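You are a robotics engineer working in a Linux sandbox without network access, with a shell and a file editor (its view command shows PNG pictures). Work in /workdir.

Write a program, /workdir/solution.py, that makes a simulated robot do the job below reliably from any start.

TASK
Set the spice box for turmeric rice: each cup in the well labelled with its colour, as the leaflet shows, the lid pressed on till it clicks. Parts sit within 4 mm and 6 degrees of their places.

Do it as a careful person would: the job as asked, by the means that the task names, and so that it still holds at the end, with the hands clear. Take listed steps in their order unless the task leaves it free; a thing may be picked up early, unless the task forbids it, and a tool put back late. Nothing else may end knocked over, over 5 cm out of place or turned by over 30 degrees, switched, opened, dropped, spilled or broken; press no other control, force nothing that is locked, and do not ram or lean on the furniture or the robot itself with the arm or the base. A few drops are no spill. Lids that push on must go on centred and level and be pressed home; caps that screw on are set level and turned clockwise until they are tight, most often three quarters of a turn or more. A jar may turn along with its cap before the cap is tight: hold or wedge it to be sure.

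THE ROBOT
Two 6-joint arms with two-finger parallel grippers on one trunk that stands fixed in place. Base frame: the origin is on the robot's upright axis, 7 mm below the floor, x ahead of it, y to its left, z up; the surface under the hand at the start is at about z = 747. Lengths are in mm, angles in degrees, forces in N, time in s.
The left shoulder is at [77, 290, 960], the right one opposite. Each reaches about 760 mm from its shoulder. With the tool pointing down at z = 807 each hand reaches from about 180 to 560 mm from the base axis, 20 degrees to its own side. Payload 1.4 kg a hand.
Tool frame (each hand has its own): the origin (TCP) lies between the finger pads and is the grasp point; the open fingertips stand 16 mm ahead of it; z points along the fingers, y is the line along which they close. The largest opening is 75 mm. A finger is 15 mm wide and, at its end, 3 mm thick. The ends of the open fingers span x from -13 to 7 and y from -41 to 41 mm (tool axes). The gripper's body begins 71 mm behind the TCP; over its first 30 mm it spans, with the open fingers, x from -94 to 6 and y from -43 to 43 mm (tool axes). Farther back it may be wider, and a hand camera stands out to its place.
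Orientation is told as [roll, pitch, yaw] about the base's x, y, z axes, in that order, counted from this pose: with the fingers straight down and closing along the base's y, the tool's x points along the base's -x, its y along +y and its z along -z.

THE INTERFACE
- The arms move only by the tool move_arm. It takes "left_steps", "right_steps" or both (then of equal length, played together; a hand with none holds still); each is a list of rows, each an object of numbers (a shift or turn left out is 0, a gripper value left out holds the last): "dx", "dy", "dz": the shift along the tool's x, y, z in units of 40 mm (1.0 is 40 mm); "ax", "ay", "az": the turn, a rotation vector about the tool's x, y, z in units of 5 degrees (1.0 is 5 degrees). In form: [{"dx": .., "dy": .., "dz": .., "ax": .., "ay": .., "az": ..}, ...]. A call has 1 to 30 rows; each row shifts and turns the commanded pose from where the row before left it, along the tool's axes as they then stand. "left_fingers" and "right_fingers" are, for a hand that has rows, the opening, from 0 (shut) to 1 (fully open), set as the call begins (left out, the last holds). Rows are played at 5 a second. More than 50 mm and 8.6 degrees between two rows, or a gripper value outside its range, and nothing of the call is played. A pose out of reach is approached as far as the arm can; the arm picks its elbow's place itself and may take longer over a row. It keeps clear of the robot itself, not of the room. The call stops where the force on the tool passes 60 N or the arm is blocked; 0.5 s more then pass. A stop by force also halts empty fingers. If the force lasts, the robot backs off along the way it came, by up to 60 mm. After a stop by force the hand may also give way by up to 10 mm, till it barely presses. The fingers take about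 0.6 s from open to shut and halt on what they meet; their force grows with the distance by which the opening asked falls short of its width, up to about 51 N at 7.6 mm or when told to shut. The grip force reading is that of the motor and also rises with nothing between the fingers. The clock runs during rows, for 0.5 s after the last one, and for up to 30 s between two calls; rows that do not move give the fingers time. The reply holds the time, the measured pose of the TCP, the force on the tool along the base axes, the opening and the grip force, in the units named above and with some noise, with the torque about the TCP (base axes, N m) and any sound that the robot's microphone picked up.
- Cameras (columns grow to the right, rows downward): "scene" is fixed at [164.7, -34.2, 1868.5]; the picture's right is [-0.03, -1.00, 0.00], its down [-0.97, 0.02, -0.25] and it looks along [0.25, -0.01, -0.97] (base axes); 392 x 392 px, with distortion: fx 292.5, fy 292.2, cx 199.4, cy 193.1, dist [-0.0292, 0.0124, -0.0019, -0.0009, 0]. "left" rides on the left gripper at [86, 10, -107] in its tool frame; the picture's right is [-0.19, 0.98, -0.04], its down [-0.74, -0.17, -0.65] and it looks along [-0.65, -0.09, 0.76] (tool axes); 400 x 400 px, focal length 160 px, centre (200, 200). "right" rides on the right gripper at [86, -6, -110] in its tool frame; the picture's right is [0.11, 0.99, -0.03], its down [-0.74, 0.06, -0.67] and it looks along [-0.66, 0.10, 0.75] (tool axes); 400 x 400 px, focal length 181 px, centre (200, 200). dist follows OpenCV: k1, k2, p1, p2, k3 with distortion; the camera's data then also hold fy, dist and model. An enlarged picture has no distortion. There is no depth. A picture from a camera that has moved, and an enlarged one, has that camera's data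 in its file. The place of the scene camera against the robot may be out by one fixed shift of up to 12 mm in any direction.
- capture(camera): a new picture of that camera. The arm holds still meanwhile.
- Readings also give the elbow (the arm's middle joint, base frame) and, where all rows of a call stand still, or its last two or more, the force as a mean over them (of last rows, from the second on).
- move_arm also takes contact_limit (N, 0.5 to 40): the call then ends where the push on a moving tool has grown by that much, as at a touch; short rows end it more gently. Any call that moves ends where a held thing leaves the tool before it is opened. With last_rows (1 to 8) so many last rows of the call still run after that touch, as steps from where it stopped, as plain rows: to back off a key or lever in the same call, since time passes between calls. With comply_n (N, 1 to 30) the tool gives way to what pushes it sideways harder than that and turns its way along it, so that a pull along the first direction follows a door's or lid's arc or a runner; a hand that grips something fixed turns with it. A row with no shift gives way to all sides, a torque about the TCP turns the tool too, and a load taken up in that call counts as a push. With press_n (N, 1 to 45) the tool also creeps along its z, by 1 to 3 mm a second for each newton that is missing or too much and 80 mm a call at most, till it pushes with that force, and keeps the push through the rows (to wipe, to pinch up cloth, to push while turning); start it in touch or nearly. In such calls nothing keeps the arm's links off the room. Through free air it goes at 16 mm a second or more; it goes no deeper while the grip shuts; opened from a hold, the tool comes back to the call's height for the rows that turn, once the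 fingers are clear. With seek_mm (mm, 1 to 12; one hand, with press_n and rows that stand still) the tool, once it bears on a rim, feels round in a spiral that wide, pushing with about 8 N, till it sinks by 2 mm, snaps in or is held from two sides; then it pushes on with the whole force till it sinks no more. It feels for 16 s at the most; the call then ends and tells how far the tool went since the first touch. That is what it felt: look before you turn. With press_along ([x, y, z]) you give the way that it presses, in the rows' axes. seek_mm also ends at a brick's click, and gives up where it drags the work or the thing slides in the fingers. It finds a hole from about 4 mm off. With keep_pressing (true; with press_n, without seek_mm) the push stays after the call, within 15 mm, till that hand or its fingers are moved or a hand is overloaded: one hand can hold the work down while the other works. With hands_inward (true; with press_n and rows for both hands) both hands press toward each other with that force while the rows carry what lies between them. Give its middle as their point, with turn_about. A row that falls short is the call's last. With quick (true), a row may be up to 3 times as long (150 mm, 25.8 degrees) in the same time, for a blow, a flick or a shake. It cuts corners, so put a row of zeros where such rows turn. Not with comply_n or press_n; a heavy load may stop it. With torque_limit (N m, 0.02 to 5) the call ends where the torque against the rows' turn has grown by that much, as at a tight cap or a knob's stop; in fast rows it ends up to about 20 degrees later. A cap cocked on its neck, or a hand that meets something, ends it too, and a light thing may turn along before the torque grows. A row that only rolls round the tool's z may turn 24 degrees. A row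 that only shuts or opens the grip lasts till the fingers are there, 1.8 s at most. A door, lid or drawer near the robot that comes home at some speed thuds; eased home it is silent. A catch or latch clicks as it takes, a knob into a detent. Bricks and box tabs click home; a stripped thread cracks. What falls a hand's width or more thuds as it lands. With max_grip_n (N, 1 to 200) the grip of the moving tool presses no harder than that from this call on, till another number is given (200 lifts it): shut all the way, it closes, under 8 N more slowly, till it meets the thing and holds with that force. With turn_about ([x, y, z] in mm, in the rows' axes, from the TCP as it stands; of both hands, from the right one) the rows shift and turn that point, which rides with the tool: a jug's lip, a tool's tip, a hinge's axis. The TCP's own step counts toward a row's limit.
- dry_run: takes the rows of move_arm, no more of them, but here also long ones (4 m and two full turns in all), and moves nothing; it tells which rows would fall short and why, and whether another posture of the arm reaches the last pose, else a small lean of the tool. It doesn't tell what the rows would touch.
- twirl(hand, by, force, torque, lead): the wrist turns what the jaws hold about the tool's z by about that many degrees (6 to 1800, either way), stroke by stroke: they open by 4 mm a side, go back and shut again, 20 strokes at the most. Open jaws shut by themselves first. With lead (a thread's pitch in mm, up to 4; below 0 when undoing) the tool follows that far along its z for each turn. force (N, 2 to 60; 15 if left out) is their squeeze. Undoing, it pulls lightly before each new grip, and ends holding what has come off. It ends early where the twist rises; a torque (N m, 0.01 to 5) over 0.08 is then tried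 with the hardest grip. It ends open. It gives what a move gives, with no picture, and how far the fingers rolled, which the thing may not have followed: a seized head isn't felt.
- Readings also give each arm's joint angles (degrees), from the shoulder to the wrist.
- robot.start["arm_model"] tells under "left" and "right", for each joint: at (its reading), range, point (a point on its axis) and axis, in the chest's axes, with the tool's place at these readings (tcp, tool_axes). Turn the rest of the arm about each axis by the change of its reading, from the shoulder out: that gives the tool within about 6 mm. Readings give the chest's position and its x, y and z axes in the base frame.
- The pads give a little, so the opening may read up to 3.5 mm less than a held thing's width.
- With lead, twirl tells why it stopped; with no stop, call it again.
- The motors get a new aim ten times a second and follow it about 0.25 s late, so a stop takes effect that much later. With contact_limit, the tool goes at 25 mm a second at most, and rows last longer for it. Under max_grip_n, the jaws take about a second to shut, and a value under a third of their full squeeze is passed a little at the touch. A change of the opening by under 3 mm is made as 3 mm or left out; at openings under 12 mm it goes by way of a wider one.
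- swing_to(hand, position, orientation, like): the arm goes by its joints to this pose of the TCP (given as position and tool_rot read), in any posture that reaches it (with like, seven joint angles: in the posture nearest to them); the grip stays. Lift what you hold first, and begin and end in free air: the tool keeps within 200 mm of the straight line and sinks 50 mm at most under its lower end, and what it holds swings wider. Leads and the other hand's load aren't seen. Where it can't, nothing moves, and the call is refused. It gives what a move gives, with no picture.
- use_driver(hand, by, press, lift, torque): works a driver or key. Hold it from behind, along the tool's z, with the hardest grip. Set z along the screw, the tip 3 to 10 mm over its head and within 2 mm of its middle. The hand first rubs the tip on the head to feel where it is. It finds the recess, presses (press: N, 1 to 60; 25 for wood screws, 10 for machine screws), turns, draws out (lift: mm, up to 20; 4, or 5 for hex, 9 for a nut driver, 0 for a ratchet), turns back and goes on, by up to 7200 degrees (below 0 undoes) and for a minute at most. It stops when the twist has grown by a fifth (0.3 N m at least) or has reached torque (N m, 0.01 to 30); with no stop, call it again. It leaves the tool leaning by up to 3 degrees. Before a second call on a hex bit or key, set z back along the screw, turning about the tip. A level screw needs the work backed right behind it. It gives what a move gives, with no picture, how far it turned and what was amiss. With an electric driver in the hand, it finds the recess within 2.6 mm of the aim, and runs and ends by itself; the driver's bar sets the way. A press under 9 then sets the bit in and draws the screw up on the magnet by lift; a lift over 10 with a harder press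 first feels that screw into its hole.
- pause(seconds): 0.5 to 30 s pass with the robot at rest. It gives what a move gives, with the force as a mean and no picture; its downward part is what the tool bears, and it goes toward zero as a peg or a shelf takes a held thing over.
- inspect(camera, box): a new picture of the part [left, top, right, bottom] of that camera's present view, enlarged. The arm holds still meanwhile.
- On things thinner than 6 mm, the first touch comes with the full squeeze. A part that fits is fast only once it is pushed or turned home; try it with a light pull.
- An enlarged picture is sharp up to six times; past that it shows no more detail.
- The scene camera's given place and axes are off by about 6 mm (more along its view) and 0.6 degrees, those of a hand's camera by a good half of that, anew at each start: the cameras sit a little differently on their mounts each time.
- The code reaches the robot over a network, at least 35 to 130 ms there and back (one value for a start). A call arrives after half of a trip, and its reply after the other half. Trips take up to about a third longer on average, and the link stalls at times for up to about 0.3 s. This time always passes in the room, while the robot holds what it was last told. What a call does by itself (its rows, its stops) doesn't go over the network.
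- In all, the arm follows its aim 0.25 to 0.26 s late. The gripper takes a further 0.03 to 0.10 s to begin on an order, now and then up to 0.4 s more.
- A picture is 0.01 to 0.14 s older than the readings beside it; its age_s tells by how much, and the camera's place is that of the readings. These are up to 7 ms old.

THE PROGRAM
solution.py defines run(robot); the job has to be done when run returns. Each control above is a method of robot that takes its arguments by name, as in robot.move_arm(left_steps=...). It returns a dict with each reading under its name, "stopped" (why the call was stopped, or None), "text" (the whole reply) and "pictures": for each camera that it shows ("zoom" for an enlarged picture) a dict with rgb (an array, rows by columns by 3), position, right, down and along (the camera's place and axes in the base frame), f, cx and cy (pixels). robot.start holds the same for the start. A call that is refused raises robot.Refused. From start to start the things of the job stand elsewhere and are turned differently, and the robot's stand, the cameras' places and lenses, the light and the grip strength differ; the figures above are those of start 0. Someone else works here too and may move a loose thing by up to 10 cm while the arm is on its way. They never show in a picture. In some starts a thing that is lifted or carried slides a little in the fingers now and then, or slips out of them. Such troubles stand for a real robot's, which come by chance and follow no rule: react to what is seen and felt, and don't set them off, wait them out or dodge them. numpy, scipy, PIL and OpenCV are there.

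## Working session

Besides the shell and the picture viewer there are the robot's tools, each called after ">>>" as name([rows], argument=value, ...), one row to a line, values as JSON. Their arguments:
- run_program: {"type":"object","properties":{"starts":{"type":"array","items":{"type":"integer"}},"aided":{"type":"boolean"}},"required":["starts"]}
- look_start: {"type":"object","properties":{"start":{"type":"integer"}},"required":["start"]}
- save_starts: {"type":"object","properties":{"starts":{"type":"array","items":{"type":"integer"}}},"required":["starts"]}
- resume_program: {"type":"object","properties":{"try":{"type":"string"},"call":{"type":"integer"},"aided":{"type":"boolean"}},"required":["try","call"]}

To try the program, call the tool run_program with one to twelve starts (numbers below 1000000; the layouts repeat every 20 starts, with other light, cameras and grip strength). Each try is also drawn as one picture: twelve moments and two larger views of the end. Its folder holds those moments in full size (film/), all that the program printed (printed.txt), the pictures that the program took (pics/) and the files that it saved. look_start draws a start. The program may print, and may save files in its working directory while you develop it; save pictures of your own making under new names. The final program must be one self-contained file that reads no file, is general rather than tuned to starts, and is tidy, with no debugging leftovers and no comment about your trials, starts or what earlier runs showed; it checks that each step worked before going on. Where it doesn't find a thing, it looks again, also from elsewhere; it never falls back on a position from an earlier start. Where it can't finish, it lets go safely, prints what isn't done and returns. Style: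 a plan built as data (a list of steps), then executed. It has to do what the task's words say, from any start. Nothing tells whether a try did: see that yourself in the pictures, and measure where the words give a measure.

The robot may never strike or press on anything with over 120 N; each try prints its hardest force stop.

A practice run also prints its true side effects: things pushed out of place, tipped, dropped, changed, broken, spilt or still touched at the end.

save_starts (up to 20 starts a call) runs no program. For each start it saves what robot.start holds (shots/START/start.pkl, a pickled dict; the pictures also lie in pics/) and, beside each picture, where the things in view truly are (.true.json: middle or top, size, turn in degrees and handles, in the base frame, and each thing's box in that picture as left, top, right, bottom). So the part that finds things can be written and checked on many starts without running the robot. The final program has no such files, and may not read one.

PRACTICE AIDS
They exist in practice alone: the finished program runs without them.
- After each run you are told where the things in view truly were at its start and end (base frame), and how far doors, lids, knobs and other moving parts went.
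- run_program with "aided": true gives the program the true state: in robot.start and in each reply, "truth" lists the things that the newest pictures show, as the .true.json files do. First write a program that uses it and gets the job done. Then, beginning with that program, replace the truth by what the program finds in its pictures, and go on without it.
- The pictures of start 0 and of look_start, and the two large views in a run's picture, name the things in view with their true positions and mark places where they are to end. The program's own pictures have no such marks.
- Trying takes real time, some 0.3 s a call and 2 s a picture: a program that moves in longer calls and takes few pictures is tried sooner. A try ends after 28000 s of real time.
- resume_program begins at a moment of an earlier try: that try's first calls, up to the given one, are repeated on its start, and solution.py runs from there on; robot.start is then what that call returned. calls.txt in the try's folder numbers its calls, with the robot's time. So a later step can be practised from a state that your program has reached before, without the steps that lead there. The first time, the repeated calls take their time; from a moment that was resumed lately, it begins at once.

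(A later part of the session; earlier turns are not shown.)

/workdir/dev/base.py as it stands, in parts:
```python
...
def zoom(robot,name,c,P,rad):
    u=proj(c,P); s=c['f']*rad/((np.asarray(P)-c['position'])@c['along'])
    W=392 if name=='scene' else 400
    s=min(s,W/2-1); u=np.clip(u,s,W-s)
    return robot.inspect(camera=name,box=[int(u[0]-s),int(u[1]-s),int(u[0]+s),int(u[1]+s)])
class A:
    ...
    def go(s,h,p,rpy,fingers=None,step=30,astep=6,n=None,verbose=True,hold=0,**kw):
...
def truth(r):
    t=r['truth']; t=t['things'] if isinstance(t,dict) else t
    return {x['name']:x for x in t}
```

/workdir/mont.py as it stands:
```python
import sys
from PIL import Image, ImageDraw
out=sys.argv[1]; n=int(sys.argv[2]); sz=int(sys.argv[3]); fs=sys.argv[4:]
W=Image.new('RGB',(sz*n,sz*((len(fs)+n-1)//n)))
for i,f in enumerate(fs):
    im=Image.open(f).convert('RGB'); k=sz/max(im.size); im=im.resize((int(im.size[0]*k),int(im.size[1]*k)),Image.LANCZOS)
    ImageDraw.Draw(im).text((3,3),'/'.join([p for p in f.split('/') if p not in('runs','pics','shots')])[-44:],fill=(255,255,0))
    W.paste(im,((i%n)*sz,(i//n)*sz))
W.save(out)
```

View /workdir/pics/m.png

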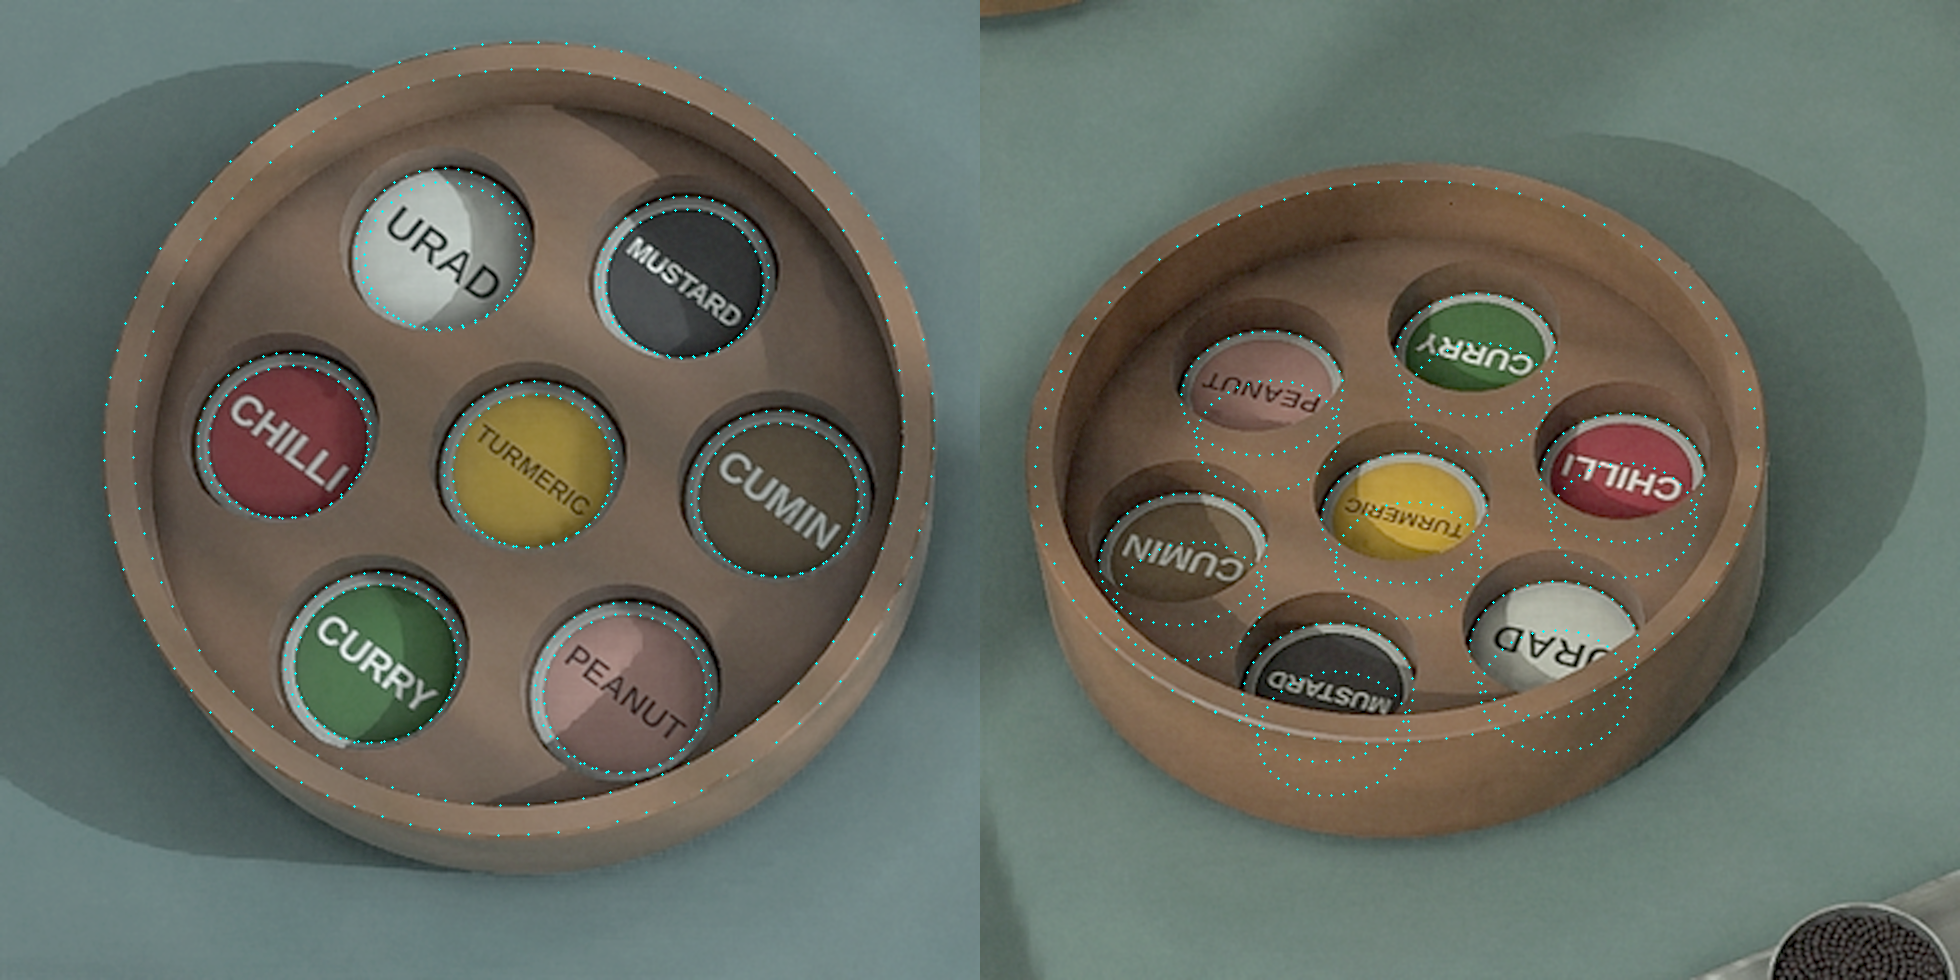

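```bash
cd /workdir; cat > dev/e3.py <<'E'
def run(robot):
    a=A(robot); T=truth(robot.start); log=[]
    def snap(h,tag,P=None,rad=None):
        r=robot.capture(camera=h); c=r['pictures'][h]
        e=dict(tag=tag,h=h,cam=c,read={k:v for k,v in a.r.items() if k.startswith(h)},T=truth(r))
        if P is not None: e['zoom']=zoom(robot,h,c,P,rad)['pictures']['zoom']
        log.append(e)
    B=np.array(T['spice box']['centre']); top=T['spice box']['foot_top_z'][1]
    def view(h,tilt,yaw,back,z):
        sh=np.array([60,300 if h=='left' else -300]); d=B[:2]-sh; az=np.degrees(np.arctan2(d[1],d[0]))+yaw
        p=B[:2]-back*np.array([np.cos(np.radians(az)),np.sin(np.radians(az))])
        a.go(h,[p[0],p[1],top+z],[0,-tilt,az],verbose=False,hold=1); snap(h,(tilt,yaw,back,z))
    for v in [(-20,0,90,130),(-20,0,90,70),(0,0,90,70),(0,0,20,60),(20,0,20,60),(30,0,0,60),(20,0,20,60),(20,45,20,60),(20,90,20,60),(0,90,20,60),(0,0,20,60),(0,-80,20,60),(20,-80,20,60),(20,-40,20,60),(20,0,-50,60)]: view('left',*v)
    a.go('left',[224,415,980],[0,0,35])
    for v in [(-10,0,170,130),(0,0,130,70),(20,0,60,60),(30,0,0,60),(20,30,60,60),(20,-30,60,60)]: view('right',*v)
    C=np.array(T['chilli powder cup']['centre']); ct=T['chilli powder cup']['foot_top_z'][1]
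    az=np.degrees(np.arctan2(C[1]+300,C[0]-60))
    for z in (100,60,30):
        a.go('right',[C[0],C[1],ct+z],[0,-22,az],hold=1); snap('right',('cup',z),[C[0],C[1],ct-10],70)
    a.go('right',[C[0],C[1],ct-8],[0,-22,az],hold=1,step=8); snap('right',('cup',-8),[C[0],C[1],ct-10],60)
    a.go('right',[C[0],C[1],ct-8],[0,-22,az],fingers=0,max_grip_n=20); print(a.r['right_grip_force']);snap('right',('grip',-8),[C[0],C[1],ct-10],50)
    a.go('right',[C[0],C[1],ct+60],[0,-22,az],hold=1,step=10); snap('right',('lift',60),[C[0],C[1],ct+58],50)
    print(log[-1]['T'].get('chilli powder cup'))
    a.go('right',[B[0]-30,B[1]-30,ct+60],[0,-22,44],hold=1,step=15); snap('right',('over',60))
    print(log[-1]['T'].get('chilli powder cup'))
    a.go('right',[C[0],C[1],ct+60],[0,-22,az],hold=1,step=15)
    a.go('right',[C[0],C[1],ct-8],[0,-22,az],hold=1,step=8)
    a.go('right',[C[0],C[1],ct-8],[0,-22,az],fingers=1)
    a.go('right',[C[0],C[1],ct+60],[0,-22,az],hold=1,step=15)
    pickle.dump(dict(log=log,T=T,start={k:v for k,v in robot.start.items()}),open('data.pkl','wb'))
E
cat dev/base.py dev/e3.py > solution.py
```

```text
(no output)
```

>>> run_program(starts=[0,20], aided=true)

```text
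start 0: the program ran to its end; ended at 76 s after 67 calls; force stops 0; side effects: none; picture: runs/005_start0/film.png
truly, at the start (base frame, mm): spice box middle [470.0, 100.0, 774.0], turned 162.0 degrees; turmeric cup middle [536.0, -291.0, 770.0], turned -16.0 degrees; mustard seed cup middle [372.0, -305.0, 770.0], turned -117.0 degrees; urad dal cup middle [399.0, -150.0, 770.0], turned 58.0 degrees; chilli powder cup middle [552.0, -134.0, 770.0], turned -146.0 degrees; curry leaf cup middle [465.0, -303.0, 770.0], turned 169.0 degrees; peanut cup middle [408.0, -223.0, 770.0], turned 163.0 degrees; cumin cup middle [478.0, -238.0, 770.0], turned 161.0 degrees; spice box lid middle [512.0, 390.0, 771.0], turned 80.0 degrees; napkin middle [453.0, -525.0, 770.0], its own corners [[456.0, -507.0, 748.0], [431.0, -623.0, 755.0], [466.0, -644.0, 748.0], [543.0, -418.0, 748.0]], 30% lying open; spice cup tray middle [474.0, -224.0, 753.0], turned -97.0 degrees
truly, at the end (base frame, mm): spice box middle [470.0, 100.0, 774.0], turned 162.0 degrees; turmeric cup middle [539.0, -282.0, 770.0], turned -15.0 degrees; mustard seed cup middle [375.0, -300.0, 770.0], turned -115.0 degrees; urad dal cup middle [400.0, -144.0, 770.0], turned 59.0 degrees; chilli powder cup middle [555.0, -121.0, 770.0], turned -127.0 degrees; curry leaf cup middle [467.0, -296.0, 770.0], turned 171.0 degrees; peanut cup middle [409.0, -216.0, 770.0], turned 165.0 degrees; cumin cup middle [479.0, -231.0, 770.0], turned 162.0 degrees; spice box lid middle [512.0, 390.0, 771.0], turned 80.0 degrees; spice cup tray middle [476.0, -214.0, 753.0], turned -95.0 degrees; spice box leaflet middle [804.0, -2.0, 880.0], turned -95.0 degrees; napkin middle [453.0, -525.0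, 770.0], its own corners [[456.0, -507.0, 748.0], [431.0, -623.0, 755.0], [466.0, -644.0, 748.0], [543.0, -418.0, 748.0]], 30% lying open
t 34.4 left cmd [224. 415. 980.] [ 0  0 35] err [-86.9 -34.9 -20.1] [-6.6 -4.7 10.7] F [4.3, 0.6, 1.8] w 75.1 q [-53.8, -30.4, 0.0, 130.9, 75.8, 82.8, -8.1] None real 2.2
t 50.5 right cmd [ 552. -134.  888.] [  0.  -22.   18.6] err [-18.  -56.4  11.1] [-0.1 -1.4 -4.5] F [-2.7, -0.1, -0.3] w 75.1 q [13.0, 37.6, 0.0, 73.5, 45.5, 89.6, -1.0] None real 1.4
t 51.8 right cmd [ 552. -134.  848.] [  0.  -22.   18.6] err [-16.1 -56.   13.7] [-0.1 -1.3 -4.4] F [-0.2, -1.1, -0.1] w 75.1 q [13.0, 39.9, 0.0, 78.3, 38.5, 89.7, -1.1] None real 0.7
t 53.0 right cmd [ 552. -134.  818.] [  0.  -22.   18.6] err [-16.6 -55.9  10.7] [-0.1 -1.  -4.4] F [0.3, 0.6, 0.4] w 75.1 q [13.0, 42.4, 0.0, 81.7, 32.8, 89.7, -1.1] None real 0.6
t 54.9 right cmd [ 552. -134.  780.] [  0.  -22.   18.6] err [-10.9 -54.5  18. ] [-0.1 -2.3 -4.4] F [0.1, -0.2, 2.5] w 74.8 q [13.0, 45.5, 0.0, 84.2, 26.1, 89.6, -1.1] None real 1.4
t 59.3 right cmd [ 552. -134.  780.] [  0.  -22.   18.6] err [-15.1 -54.6  11.1] [ 0.3 -1.4 -4.3] F [0.1, -0.3, 0.6] w 0.0 q [13.0, 46.0, 0.0, 84.7, 25.9, 89.2, -1.2] None real 3.9
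11.4
t 61.6 right cmd [ 552. -134.  848.] [  0.  -22.   18.6] err [-19.9 -56.    4.6] [ 0.3 -0.6 -4.3] F [-1.3, -0.3, -1.0] w 0.0 q [13.0, 40.3, 0.0, 79.6, 37.5, 89.2, -1.2] None real 1.2
{'name': 'chilli powder cup', 'centre': [559.0, -150.0, 770.0], 'size': [52.0, 52.0, 38.0], 'yaw': -127.0, 'tilt': 0, 'foot_top_z': [751.0, 788.0]}
t 65.8 right cmd [440.  70. 848.] [  0 -22  44] err [ -2.4 -49.8  11.2] [-0.4 -1.3 -4.1] F [-2.0, -2.2, -1.0] w 0.0 q [40.5, 41.7, 0.0, 75.9, 39.2, 90.6, 0.5] None real 2.1
{'name': 'chilli powder cup', 'centre': [559.0, -150.0, 770.0], 'size': [52.0, 52.0, 38.0], 'yaw': -127.0, 'tilt': 0, 'foot_top_z': [751.0, 788.0]}
t 69.9 right cmd [ 552. -134.  848.] [  0.  -22.   18.6] err [-19.7 -55.6  11.3] [-0.1 -1.1 -4.2] F [-3.7, -1.1, -1.0] w 0.0 q [13.1, 39.5, 0.0, 79.5, 37.9, 89.6, -1.2] None real 2.2
t 72.5 right cmd [ 552. -134.  780.] [  0.  -22.   18.6] err [-13.9 -54.3  14.1] [-0.1 -1.4 -4.2] F [0.6, 0.0, 0.9] w 0.0 q [13.1, 45.9, 0.0, 84.1, 26.6, 89.6, -1.1] None real 1.4
t 73.8 right cmd [ 552. -134.  780.] [  0.  -22.   18.6] err [-11.9 -55.1  14.7] [-0.3 -1.9 -4.3] F [-0.3, 0.4, 1.5] w 74.8 q [13.0, 45.9, 0.0, 84.2, 26.1, 89.8, -1.1] None real 1.3
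t 75.6 right cmd [ 552. -134.  848.] [  0.  -22.   18.6] err [-18.2 -56.4   3.7] [-0.3 -0.5 -4.3] F [-0.6, -0.3, -1.2] w 74.8 q [13.0, 40.8, 0.0, 78.9, 37.8, 89.8, -1.2] None real 1.0

start 20: the program ran to its end; ended at 75 s after 67 calls; force stops 0; side effects: none; picture: runs/005_start20/film.png
truly, at the start (base frame, mm): spice box middle [470.0, 100.0, 774.0], turned 162.0 degrees; turmeric cup middle [536.0, -291.0, 770.0], turned -16.0 degrees; mustard seed cup middle [372.0, -305.0, 770.0], turned -117.0 degrees; urad dal cup middle [399.0, -150.0, 770.0], turned 58.0 degrees; chilli powder cup middle [552.0, -134.0, 770.0], turned -146.0 degrees; curry leaf cup middle [465.0, -303.0, 770.0], turned 169.0 degrees; peanut cup middle [408.0, -223.0, 770.0], turned 163.0 degrees; cumin cup middle [478.0, -238.0, 770.0], turned 161.0 degrees; spice box lid middle [512.0, 390.0, 771.0], turned 80.0 degrees; napkin middle [453.0, -525.0, 770.0], its own corners [[456.0, -507.0, 748.0], [431.0, -623.0, 755.0], [466.0, -644.0, 748.0], [543.0, -418.0, 748.0]], 30% lying open; spice cup tray middle [474.0, -224.0, 753.0], turned -97.0 degrees
truly, at the end (base frame, mm): spice box middle [470.0, 100.0, 774.0], turned 162.0 degrees; turmeric cup middle [536.0, -291.0, 770.0], turned -16.0 degrees; mustard seed cup middle [372.0, -305.0, 770.0], turned -117.0 degrees; urad dal cup middle [400.0, -150.0, 770.0], turned 58.0 degrees; chilli powder cup middle [562.0, -134.0, 770.0], turned -152.0 degrees; curry leaf cup middle [465.0, -303.0, 770.0], turned 169.0 degrees; peanut cup middle [408.0, -223.0, 770.0], turned 163.0 degrees; cumin cup middle [478.0, -238.0, 770.0], turned 161.0 degrees; spice box lid middle [512.0, 390.0, 771.0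], turned 80.0 degrees; spice cup tray middle [474.0, -224.0, 753.0], turned -97.0 degrees; spice box leaflet middle [804.0, -2.0, 880.0], turned -95.0 degrees; napkin middle [453.0, -525.0, 770.0], its own corners [[456.0, -507.0, 748.0], [431.0, -623.0, 755.0], [466.0, -644.0, 748.0], [543.0, -418.0, 748.0]], 30% lying open
t 34.0 left cmd [224. 415. 980.] [ 0  0 35] err [-90.  -35.3 -21.6] [-6.5 -5.1 10.7] F [2.0, 0.9, 0.6] w 74.9 q [-54.6, -31.3, 0.0, 131.7, 75.7, 82.8, -8.9] None real 2.0
t 49.9 right cmd [ 552. -134.  888.] [  0.  -22.   18.6] err [-17.4 -49.7   9. ] [-0.2 -1.6 -3.9] F [-3.7, 0.1, -0.4] w 74.9 q [13.8, 38.0, 0.0, 73.3, 45.1, 89.8, -0.8] None real 1.4
t 51.2 right cmd [ 552. -134.  848.] [  0.  -22.   18.6] err [-15.4 -49.8  10.8] [-0.3 -1.6 -3.8] F [0.7, 0.2, 0.8] w 74.9 q [13.7, 40.3, 0.0, 78.3, 37.8, 89.8, -0.9] None real 0.7
t 52.3 right cmd [ 552. -134.  818.] [  0.  -22.   18.6] err [-14.6 -50.2   8.5] [-0.2 -1.3 -3.8] F [1.2, 0.8, 0.8] w 74.9 q [13.7, 43.1, 0.0, 81.1, 32.5, 89.8, -1.1] None real 0.6
t 54.2 right cmd [ 552. -134.  780.] [  0.  -22.   18.6] err [ -8.5 -48.   19.3] [-0.1 -2.7 -3.7] F [0.2, 0.4, 3.1] w 74.9 q [13.7, 45.8, 0.0, 83.4, 26.1, 89.7, -1.1] None real 1.4
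t 58.5 right cmd [ 552. -134.  780.] [  0.  -22.   18.6] err [ -7.8 -46.8  18.2] [ 0.5 -3.  -3.8] F [-3.3, -0.6, 1.6] w 0.0 q [13.6, 45.9, 0.0, 83.4, 25.7, 89.0, -1.1] None real 4.9
0.0
t 60.8 right cmd [ 552. -134.  848.] [  0.  -22.   18.6] err [-17.6 -49.8   2.5] [ 0.4 -0.8 -3.8] F [-1.3, 0.0, -1.6] w 0.0 q [13.6, 41.1, 0.0, 78.7, 37.4, 89.1, -1.2] None real 1.6
{'name': 'chilli powder cup', 'centre': [558.0, -161.0, 770.0], 'size': [52.0, 52.0, 38.0], 'yaw': -129.0, 'tilt': 0, 'foot_top_z': [751.0, 788.0]}
t 65.0 right cmd [440.  70. 848.] [  0 -22  44] err [ -1.9 -44.8   9.8] [-0.3 -1.3 -3.7] F [-2.3, -3.6, -0.1] w 0.0 q [40.8, 42.6, 0.0, 74.6, 39.5, 90.5, 0.5] None real 2.2
{'name': 'chilli powder cup', 'centre': [558.0, -161.0, 770.0], 'size': [52.0, 52.0, 38.0], 'yaw': -129.0, 'tilt': 0, 'foot_top_z': [751.0, 788.0]}
t 69.0 right cmd [ 552. -134.  848.] [  0.  -22.   18.6] err [-16.7 -50.2   8.7] [ 0.1 -1.5 -3.8] F [-2.7, -0.2, -0.7] w 0.0 q [13.6, 40.3, 0.0, 78.9, 37.4, 89.5, -1.1] None real 2.3
t 71.6 right cmd [ 552. -134.  780.] [  0.  -22.   18.6] err [ -8.3 -48.2  18.2] [ 0.  -2.8 -3.8] F [-0.6, 0.0, 1.6] w 0.0 q [13.6, 45.8, 0.0, 83.6, 25.8, 89.5, -1.1] None real 1.8
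t 72.8 right cmd [ 552. -134.  780.] [  0.  -22.   18.6] err [ -8.  -49.1  17.6] [ 0.1 -2.9 -3.9] F [0.2, 0.5, 1.6] w 74.9 q [13.5, 45.9, 0.0, 83.7, 25.5, 89.4, -1.1] None real 1.3
t 74.5 right cmd [ 552. -134.  848.] [  0.  -22.   18.6] err [-17.6 -51.9   0.8] [ 0.1 -0.6 -3.9] F [-0.9, 0.3, -1.8] w 74.9 q [13.4, 41.3, 0.0, 78.7, 37.4, 89.4, -1.2] None real 1.0
```

```bash
cd /workdir/dev; python3 -c "
from base import *
d=pickle.load(open('../runs/005_start0/data.pkl','rb'));B=np.array([470,100.]);top=801
for e in d['log'][:21]:
    h=e['h'];tilt,yaw,back,z=e['tag']
    sh=np.array([60,300 if h=='left' else -300]); dd=B[:2]-sh; az=np.degrees(np.arctan2(dd[1],dd[0]))+yaw
    p=B[:2]-back*np.array([np.cos(np.radians(az)),np.sin(np.radians(az))])
    print(h,e['tag'],(np.array(e['read'][h+'_position'])-[*p,top+z]).round(1),(np.array(e['read'][h+'_tool_rot'])-[0,-tilt,az]).round(1),e['read'][h+'_joint angles'],[(k,v) for k,v in e['read'].items() if 'short' in k])
"; cd ..; python3 mont.py pics/m.png 5 390 $(ls runs/005_start20/pics/*{left,right}.png | grep -v 000_ | sort | head -20)
```

```text
left (-20, 0, 90, 130) [-36.9  -1.7  18.2] [ 1.1 -8.3 10.5] [27.0, 35.2, 0.0, 68.5, 87.9, 88.8, 11.2] []
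left (-20, 0, 90, 70) [-27.9  -3.7  20.6] [ 1.  -8.4 10.5] [26.6, 38.9, 0.0, 75.7, 77.0, 88.8, 10.8] []
left (0, 0, 90, 70) [-26.6  -1.2  16.7] [ 1.  -7.8 10.5] [27.8, 20.8, 0.0, 100.2, 51.6, 92.6, 12.2] []
left (0, 0, 20, 60) [-22.4  11.9  29. ] [ 1.  -8.5 10.4] [25.8, 34.8, 0.0, 78.6, 58.4, 92.5, 10.1] []
left (20, 0, 20, 60) [-22.3  11.2  26.1] [ 0.9 -8.  10.2] [27.4, 18.5, 0.0, 106.3, 28.0, 96.4, 10.4] []
left (30, 0, 0, 60) [-21.7  13.8  30. ] [ 0.7 -7.6 10. ] [27.7, 15.8, 0.0, 112.7, 14.6, 97.8, 9.3] []
left (20, 0, 20, 60) [-22.5  11.7  28.7] [ 1.4 -8.5  9.8] [27.6, 17.9, 0.0, 106.6, 27.8, 96.8, 10.0] []
left (20, 45, 20, 60) [-19.8  10.9  28.3] [-6.1 -6.5 12.7] [30.8, 23.0, 0.0, 98.3, 40.1, 110.2, 57.8] []
left (20, 90, 20, 60) [-17.8  13.1  30.4] [-8.9 -0.7 13.3] [31.4, 33.2, 0.0, 81.2, 63.5, 112.4, 106.6] []
left (0, 90, 20, 60) [-17.8  12.5  27.7] [-8.  -1.3 10.5] [23.3, 29.6, 0.0, 88.5, 54.2, 92.3, 97.6] []
left (0, 0, 20, 60) [-22.1  10.6  28.7] [ 0.8 -8.4 10.9] [25.9, 35.2, 0.0, 78.2, 58.6, 92.4, 10.7] []
left (0, -80, 20, 60) [-24.8  16.2  27.4] [ 8.  -0.6 11. ] [29.4, 32.6, 0.0, 83.9, 56.0, 92.8, -65.7] []
left (20, -80, 20, 60) [-25.   14.1  28.1] [ 8.6 -0.1  7.5] [21.9, 26.1, 0.0, 93.0, 47.3, 72.8, -73.0] []
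left (20, -40, 20, 60) [-24.1  13.4  26.6] [ 6.4 -5.6  7.9] [23.6, 19.5, 0.0, 104.2, 31.3, 81.3, -31.1] []
left (20, 0, -50, 60) [-18.8  24.3  39.3] [ 0.9 -8.2  9.9] [25.5, 31.6, 0.0, 83.9, 36.6, 95.3, 8.3] []
right (-10, 0, 170, 130) [ -8.5 -44.4   7.9] [-0.6 -1.3 -4.4] [40.5, 41.3, 0.0, 59.8, 87.5, 90.6, 0.5] []
right (0, 0, 130, 70) [ -6.3 -44.5   9. ] [-0.2 -1.2 -4.4] [40.4, 42.2, 0.0, 69.4, 67.3, 90.2, 0.5] []
right (20, 0, 60, 60) [ -3.5 -46.7   5.8] [ 0.  -0.7 -4.3] [40.6, 39.8, 0.0, 76.7, 42.8, 90.3, 0.6] []
right (30, 0, 0, 60) [ -3.2 -51.7  11. ] [-0.1 -0.5 -4.3] [40.6, 44.2, 0.0, 70.5, 34.8, 90.4, 0.6] []
right (20, 30, 60, 60) [ -6.  -48.4   4. ] [-0.6 -0.5 -4.1] [36.2, 43.3, 0.0, 70.8, 48.3, 79.2, -32.2] []
right (20, -30, 60, 60) [  0.  -47.9  10.8] [ 0.6 -1.2 -4.3] [44.9, 42.7, 0.0, 70.3, 49.0, 101.4, 33.0] []
```

View /workdir/pics/m.png

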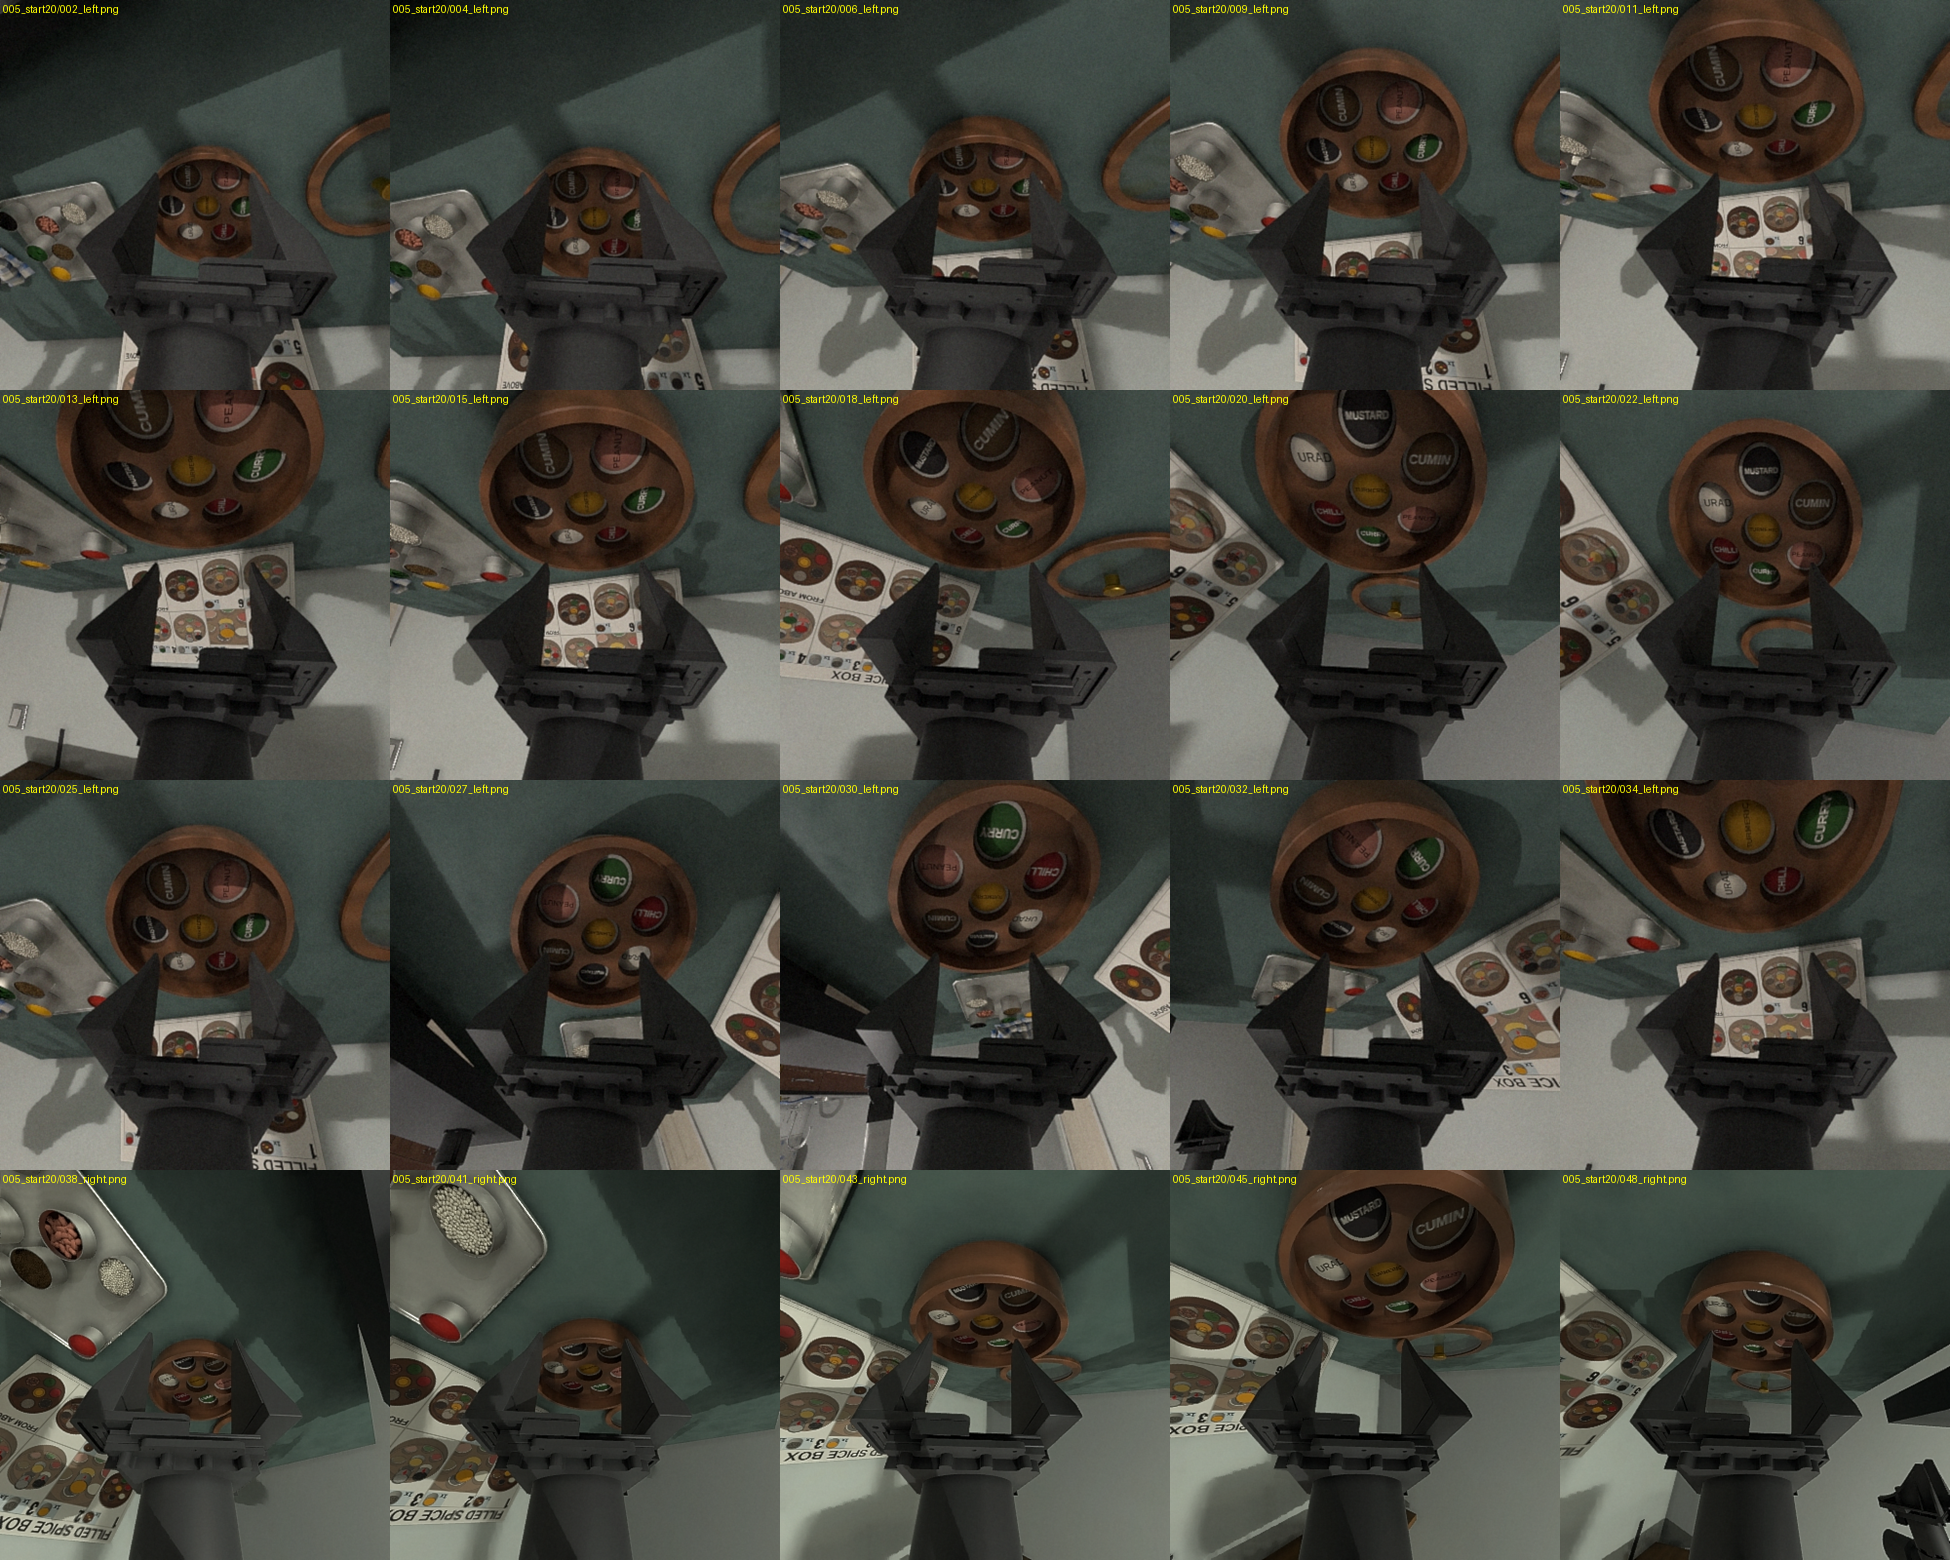

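```bash
cd /workdir; python3 - <<'E'
s=open('dev/e3.py').read()
s=s.replace("(-20,0,90,130),(-20,0,90,70),(0,0,90,70),","(0,0,20,150),(-10,0,50,90),(0,0,50,70),").replace("(-10,0,170,130),(0,0,130,70),","(10,0,100,150),(0,0,130,70),")
open('dev/e3.py','w').write(s)
E
cat dev/base.py dev/e3.py > solution.py
```

```text
(no output)
```

>>> run_program(starts=[40], aided=true)

```text
start 40: the program ran to its end; ended at 74 s after 67 calls; force stops 0; side effects: none; picture: runs/006_start40/film.png
truly, at the start (base frame, mm): spice box middle [470.0, 100.0, 774.0], turned 162.0 degrees; turmeric cup middle [536.0, -291.0, 770.0], turned -16.0 degrees; mustard seed cup middle [372.0, -305.0, 770.0], turned -117.0 degrees; urad dal cup middle [399.0, -150.0, 770.0], turned 58.0 degrees; chilli powder cup middle [552.0, -134.0, 770.0], turned -146.0 degrees; curry leaf cup middle [465.0, -303.0, 770.0], turned 169.0 degrees; peanut cup middle [408.0, -223.0, 770.0], turned 163.0 degrees; cumin cup middle [478.0, -238.0, 770.0], turned 161.0 degrees; spice box lid middle [512.0, 390.0, 771.0], turned 80.0 degrees; napkin middle [453.0, -525.0, 770.0], its own corners [[456.0, -507.0, 748.0], [431.0, -623.0, 755.0], [466.0, -644.0, 748.0], [543.0, -418.0, 748.0]], 30% lying open; spice cup tray middle [474.0, -224.0, 753.0], turned -97.0 degrees
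truly, at the end (base frame, mm): spice box middle [470.0, 100.0, 774.0], turned 162.0 degrees; turmeric cup middle [536.0, -289.0, 770.0], turned -16.0 degrees; mustard seed cup middle [372.0, -305.0, 770.0], turned -116.0 degrees; urad dal cup middle [399.0, -149.0, 770.0], turned 58.0 degrees; chilli powder cup middle [548.0, -130.0, 770.0], turned -145.0 degrees; curry leaf cup middle [465.0, -302.0, 770.0], turned 170.0 degrees; cumin cup middle [477.0, -237.0, 770.0], turned 161.0 degrees; spice box lid middle [512.0, 390.0, 771.0], turned 80.0 degrees; spice cup tray middle [473.0, -222.0, 753.0], turned -96.0 degrees; spice box leaflet middle [804.0, -2.0, 880.0], turned -95.0 degrees; napkin middle [453.0, -525.0, 770.0], its own corners [[456.0, -507.0, 748.0], [431.0, -623.0, 755.0], [466.0, -644.0, 748.0], [543.0, -418.0, 748.0]], 30% lying open
t 34.6 left cmd [224. 415. 980.] [ 0  0 35] err [-57.6 -19.8   9. ] [-0.4 -0.2  4.5] F [-1.5, -2.5, -3.4] w 75.0 q [-41.6, -18.9, 0.0, 118.2, 80.5, 89.6, -2.1] None real 2.1
t 51.3 right cmd [ 552. -134.  888.] [  0.  -22.   18.6] err [0.2 0.2 3.1] [-0.3 -0.2 -0.3] F [-6.1, -1.2, -0.6] w 75.0 q [18.8, 48.5, 0.0, 56.4, 53.0, 90.5, 0.5] None real 1.4
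t 52.6 right cmd [ 552. -134.  848.] [  0.  -22.   18.6] err [ 1.2 -0.4  5.1] [-0.3 -0.2 -0.2] F [0.9, 1.0, 1.7] w 75.0 q [18.7, 49.6, 0.0, 63.0, 45.2, 90.5, 0.3] None real 0.6
t 53.8 right cmd [ 552. -134.  818.] [  0.  -22.   18.6] err [1.1 0.  4. ] [-0.4 -0.1 -0.2] F [2.7, 0.9, 0.1] w 75.0 q [18.7, 51.5, 0.0, 66.9, 39.6, 90.5, 0.3] None real 0.5
t 55.7 right cmd [ 552. -134.  780.] [  0.  -22.   18.6] err [0.2 0.2 4.7] [-0.4  0.1 -0.2] F [-1.7, -0.6, 1.3] w 75.0 q [18.8, 54.4, 0.0, 70.1, 33.6, 90.5, 0.3] None real 1.0
t 58.0 right cmd [ 552. -134.  780.] [  0.  -22.   18.6] err [ 0.1 -0.8  2.3] [-0.4  0.1 -0. ] F [-1.8, -0.8, 0.8] w 52.2 q [18.7, 54.6, 0.0, 70.4, 33.1, 90.4, 0.1] None real 2.2
19.2
t 60.3 right cmd [ 552. -134.  848.] [  0.  -22.   18.6] err [ -6.5  -1.7 -13.5] [-0.4  2.1  0.1] F [0.5, -0.5, -5.2] w 52.2 q [18.8, 51.0, 0.0, 64.4, 44.8, 90.4, 0.1] None real 2.4
{'name': 'chilli powder cup', 'centre': [543.0, -133.0, 821.0], 'size': [52.0, 52.0, 38.0], 'yaw': -146.0, 'tilt': 2, 'foot_top_z': [800.0, 841.0]}
t 64.4 right cmd [440.  70. 848.] [  0 -22  44] err [-2.9 -4.7 -5.6] [ 0.   1.2 -0.2] F [-6.0, -6.7, -2.5] w 52.2 q [44.1, 53.1, 0.0, 58.8, 47.3, 90.1, 0.3] None real 3.4
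{'name': 'chilli powder cup', 'centre': [432.0, 74.0, 827.0], 'size': [52.0, 52.0, 38.0], 'yaw': -121.0, 'tilt': 1, 'foot_top_z': [807.0, 847.0]}
t 68.5 right cmd [ 552. -134.  848.] [  0.  -22.   18.6] err [-5.4 -2.2 -5.1] [-0.1  1.6  0.1] F [-3.3, -1.6, -2.3] w 52.2 q [18.6, 50.2, 0.0, 63.9, 45.4, 90.0, -0.1] None real 3.5
t 71.1 right cmd [ 552. -134.  780.] [  0.  -22.   18.6] err [-1.9 -0.6  2.5] [-0.1  0.7  0.2] F [1.1, 0.5, 1.5] w 52.1 q [18.7, 54.7, 0.0, 70.0, 34.0, 90.1, -0.1] None real 2.4
t 72.0 right cmd [ 552. -134.  780.] [  0.  -22.   18.6] err [-0.7 -0.7  2.7] [0.  0.4 0.1] F [-0.4, 0.2, 0.1] w 75.0 q [18.6, 54.7, 0.0, 70.0, 33.7, 90.0, -0.1] None real 0.9
t 73.8 right cmd [ 552. -134.  848.] [  0.  -22.   18.6] err [-1.3  0.6 -5.7] [0.  0.8 0.3] F [-8.8, -3.2, -2.4] w 75.0 q [18.8, 50.8, 0.0, 63.2, 44.9, 90.0, -0.1] None real 0.9
```

```bash
cd /workdir; python3 mont.py pics/m.png 4 490 runs/006_start40/pics/*zoom.png $(ls runs/006_start40/pics/*right.png | tail -1) $(ls runs/005_start20/pics/*zoom.png | head -1) $(ls runs/005_start0/pics/*zoom.png | head -1)
```

```text
(no output)
```

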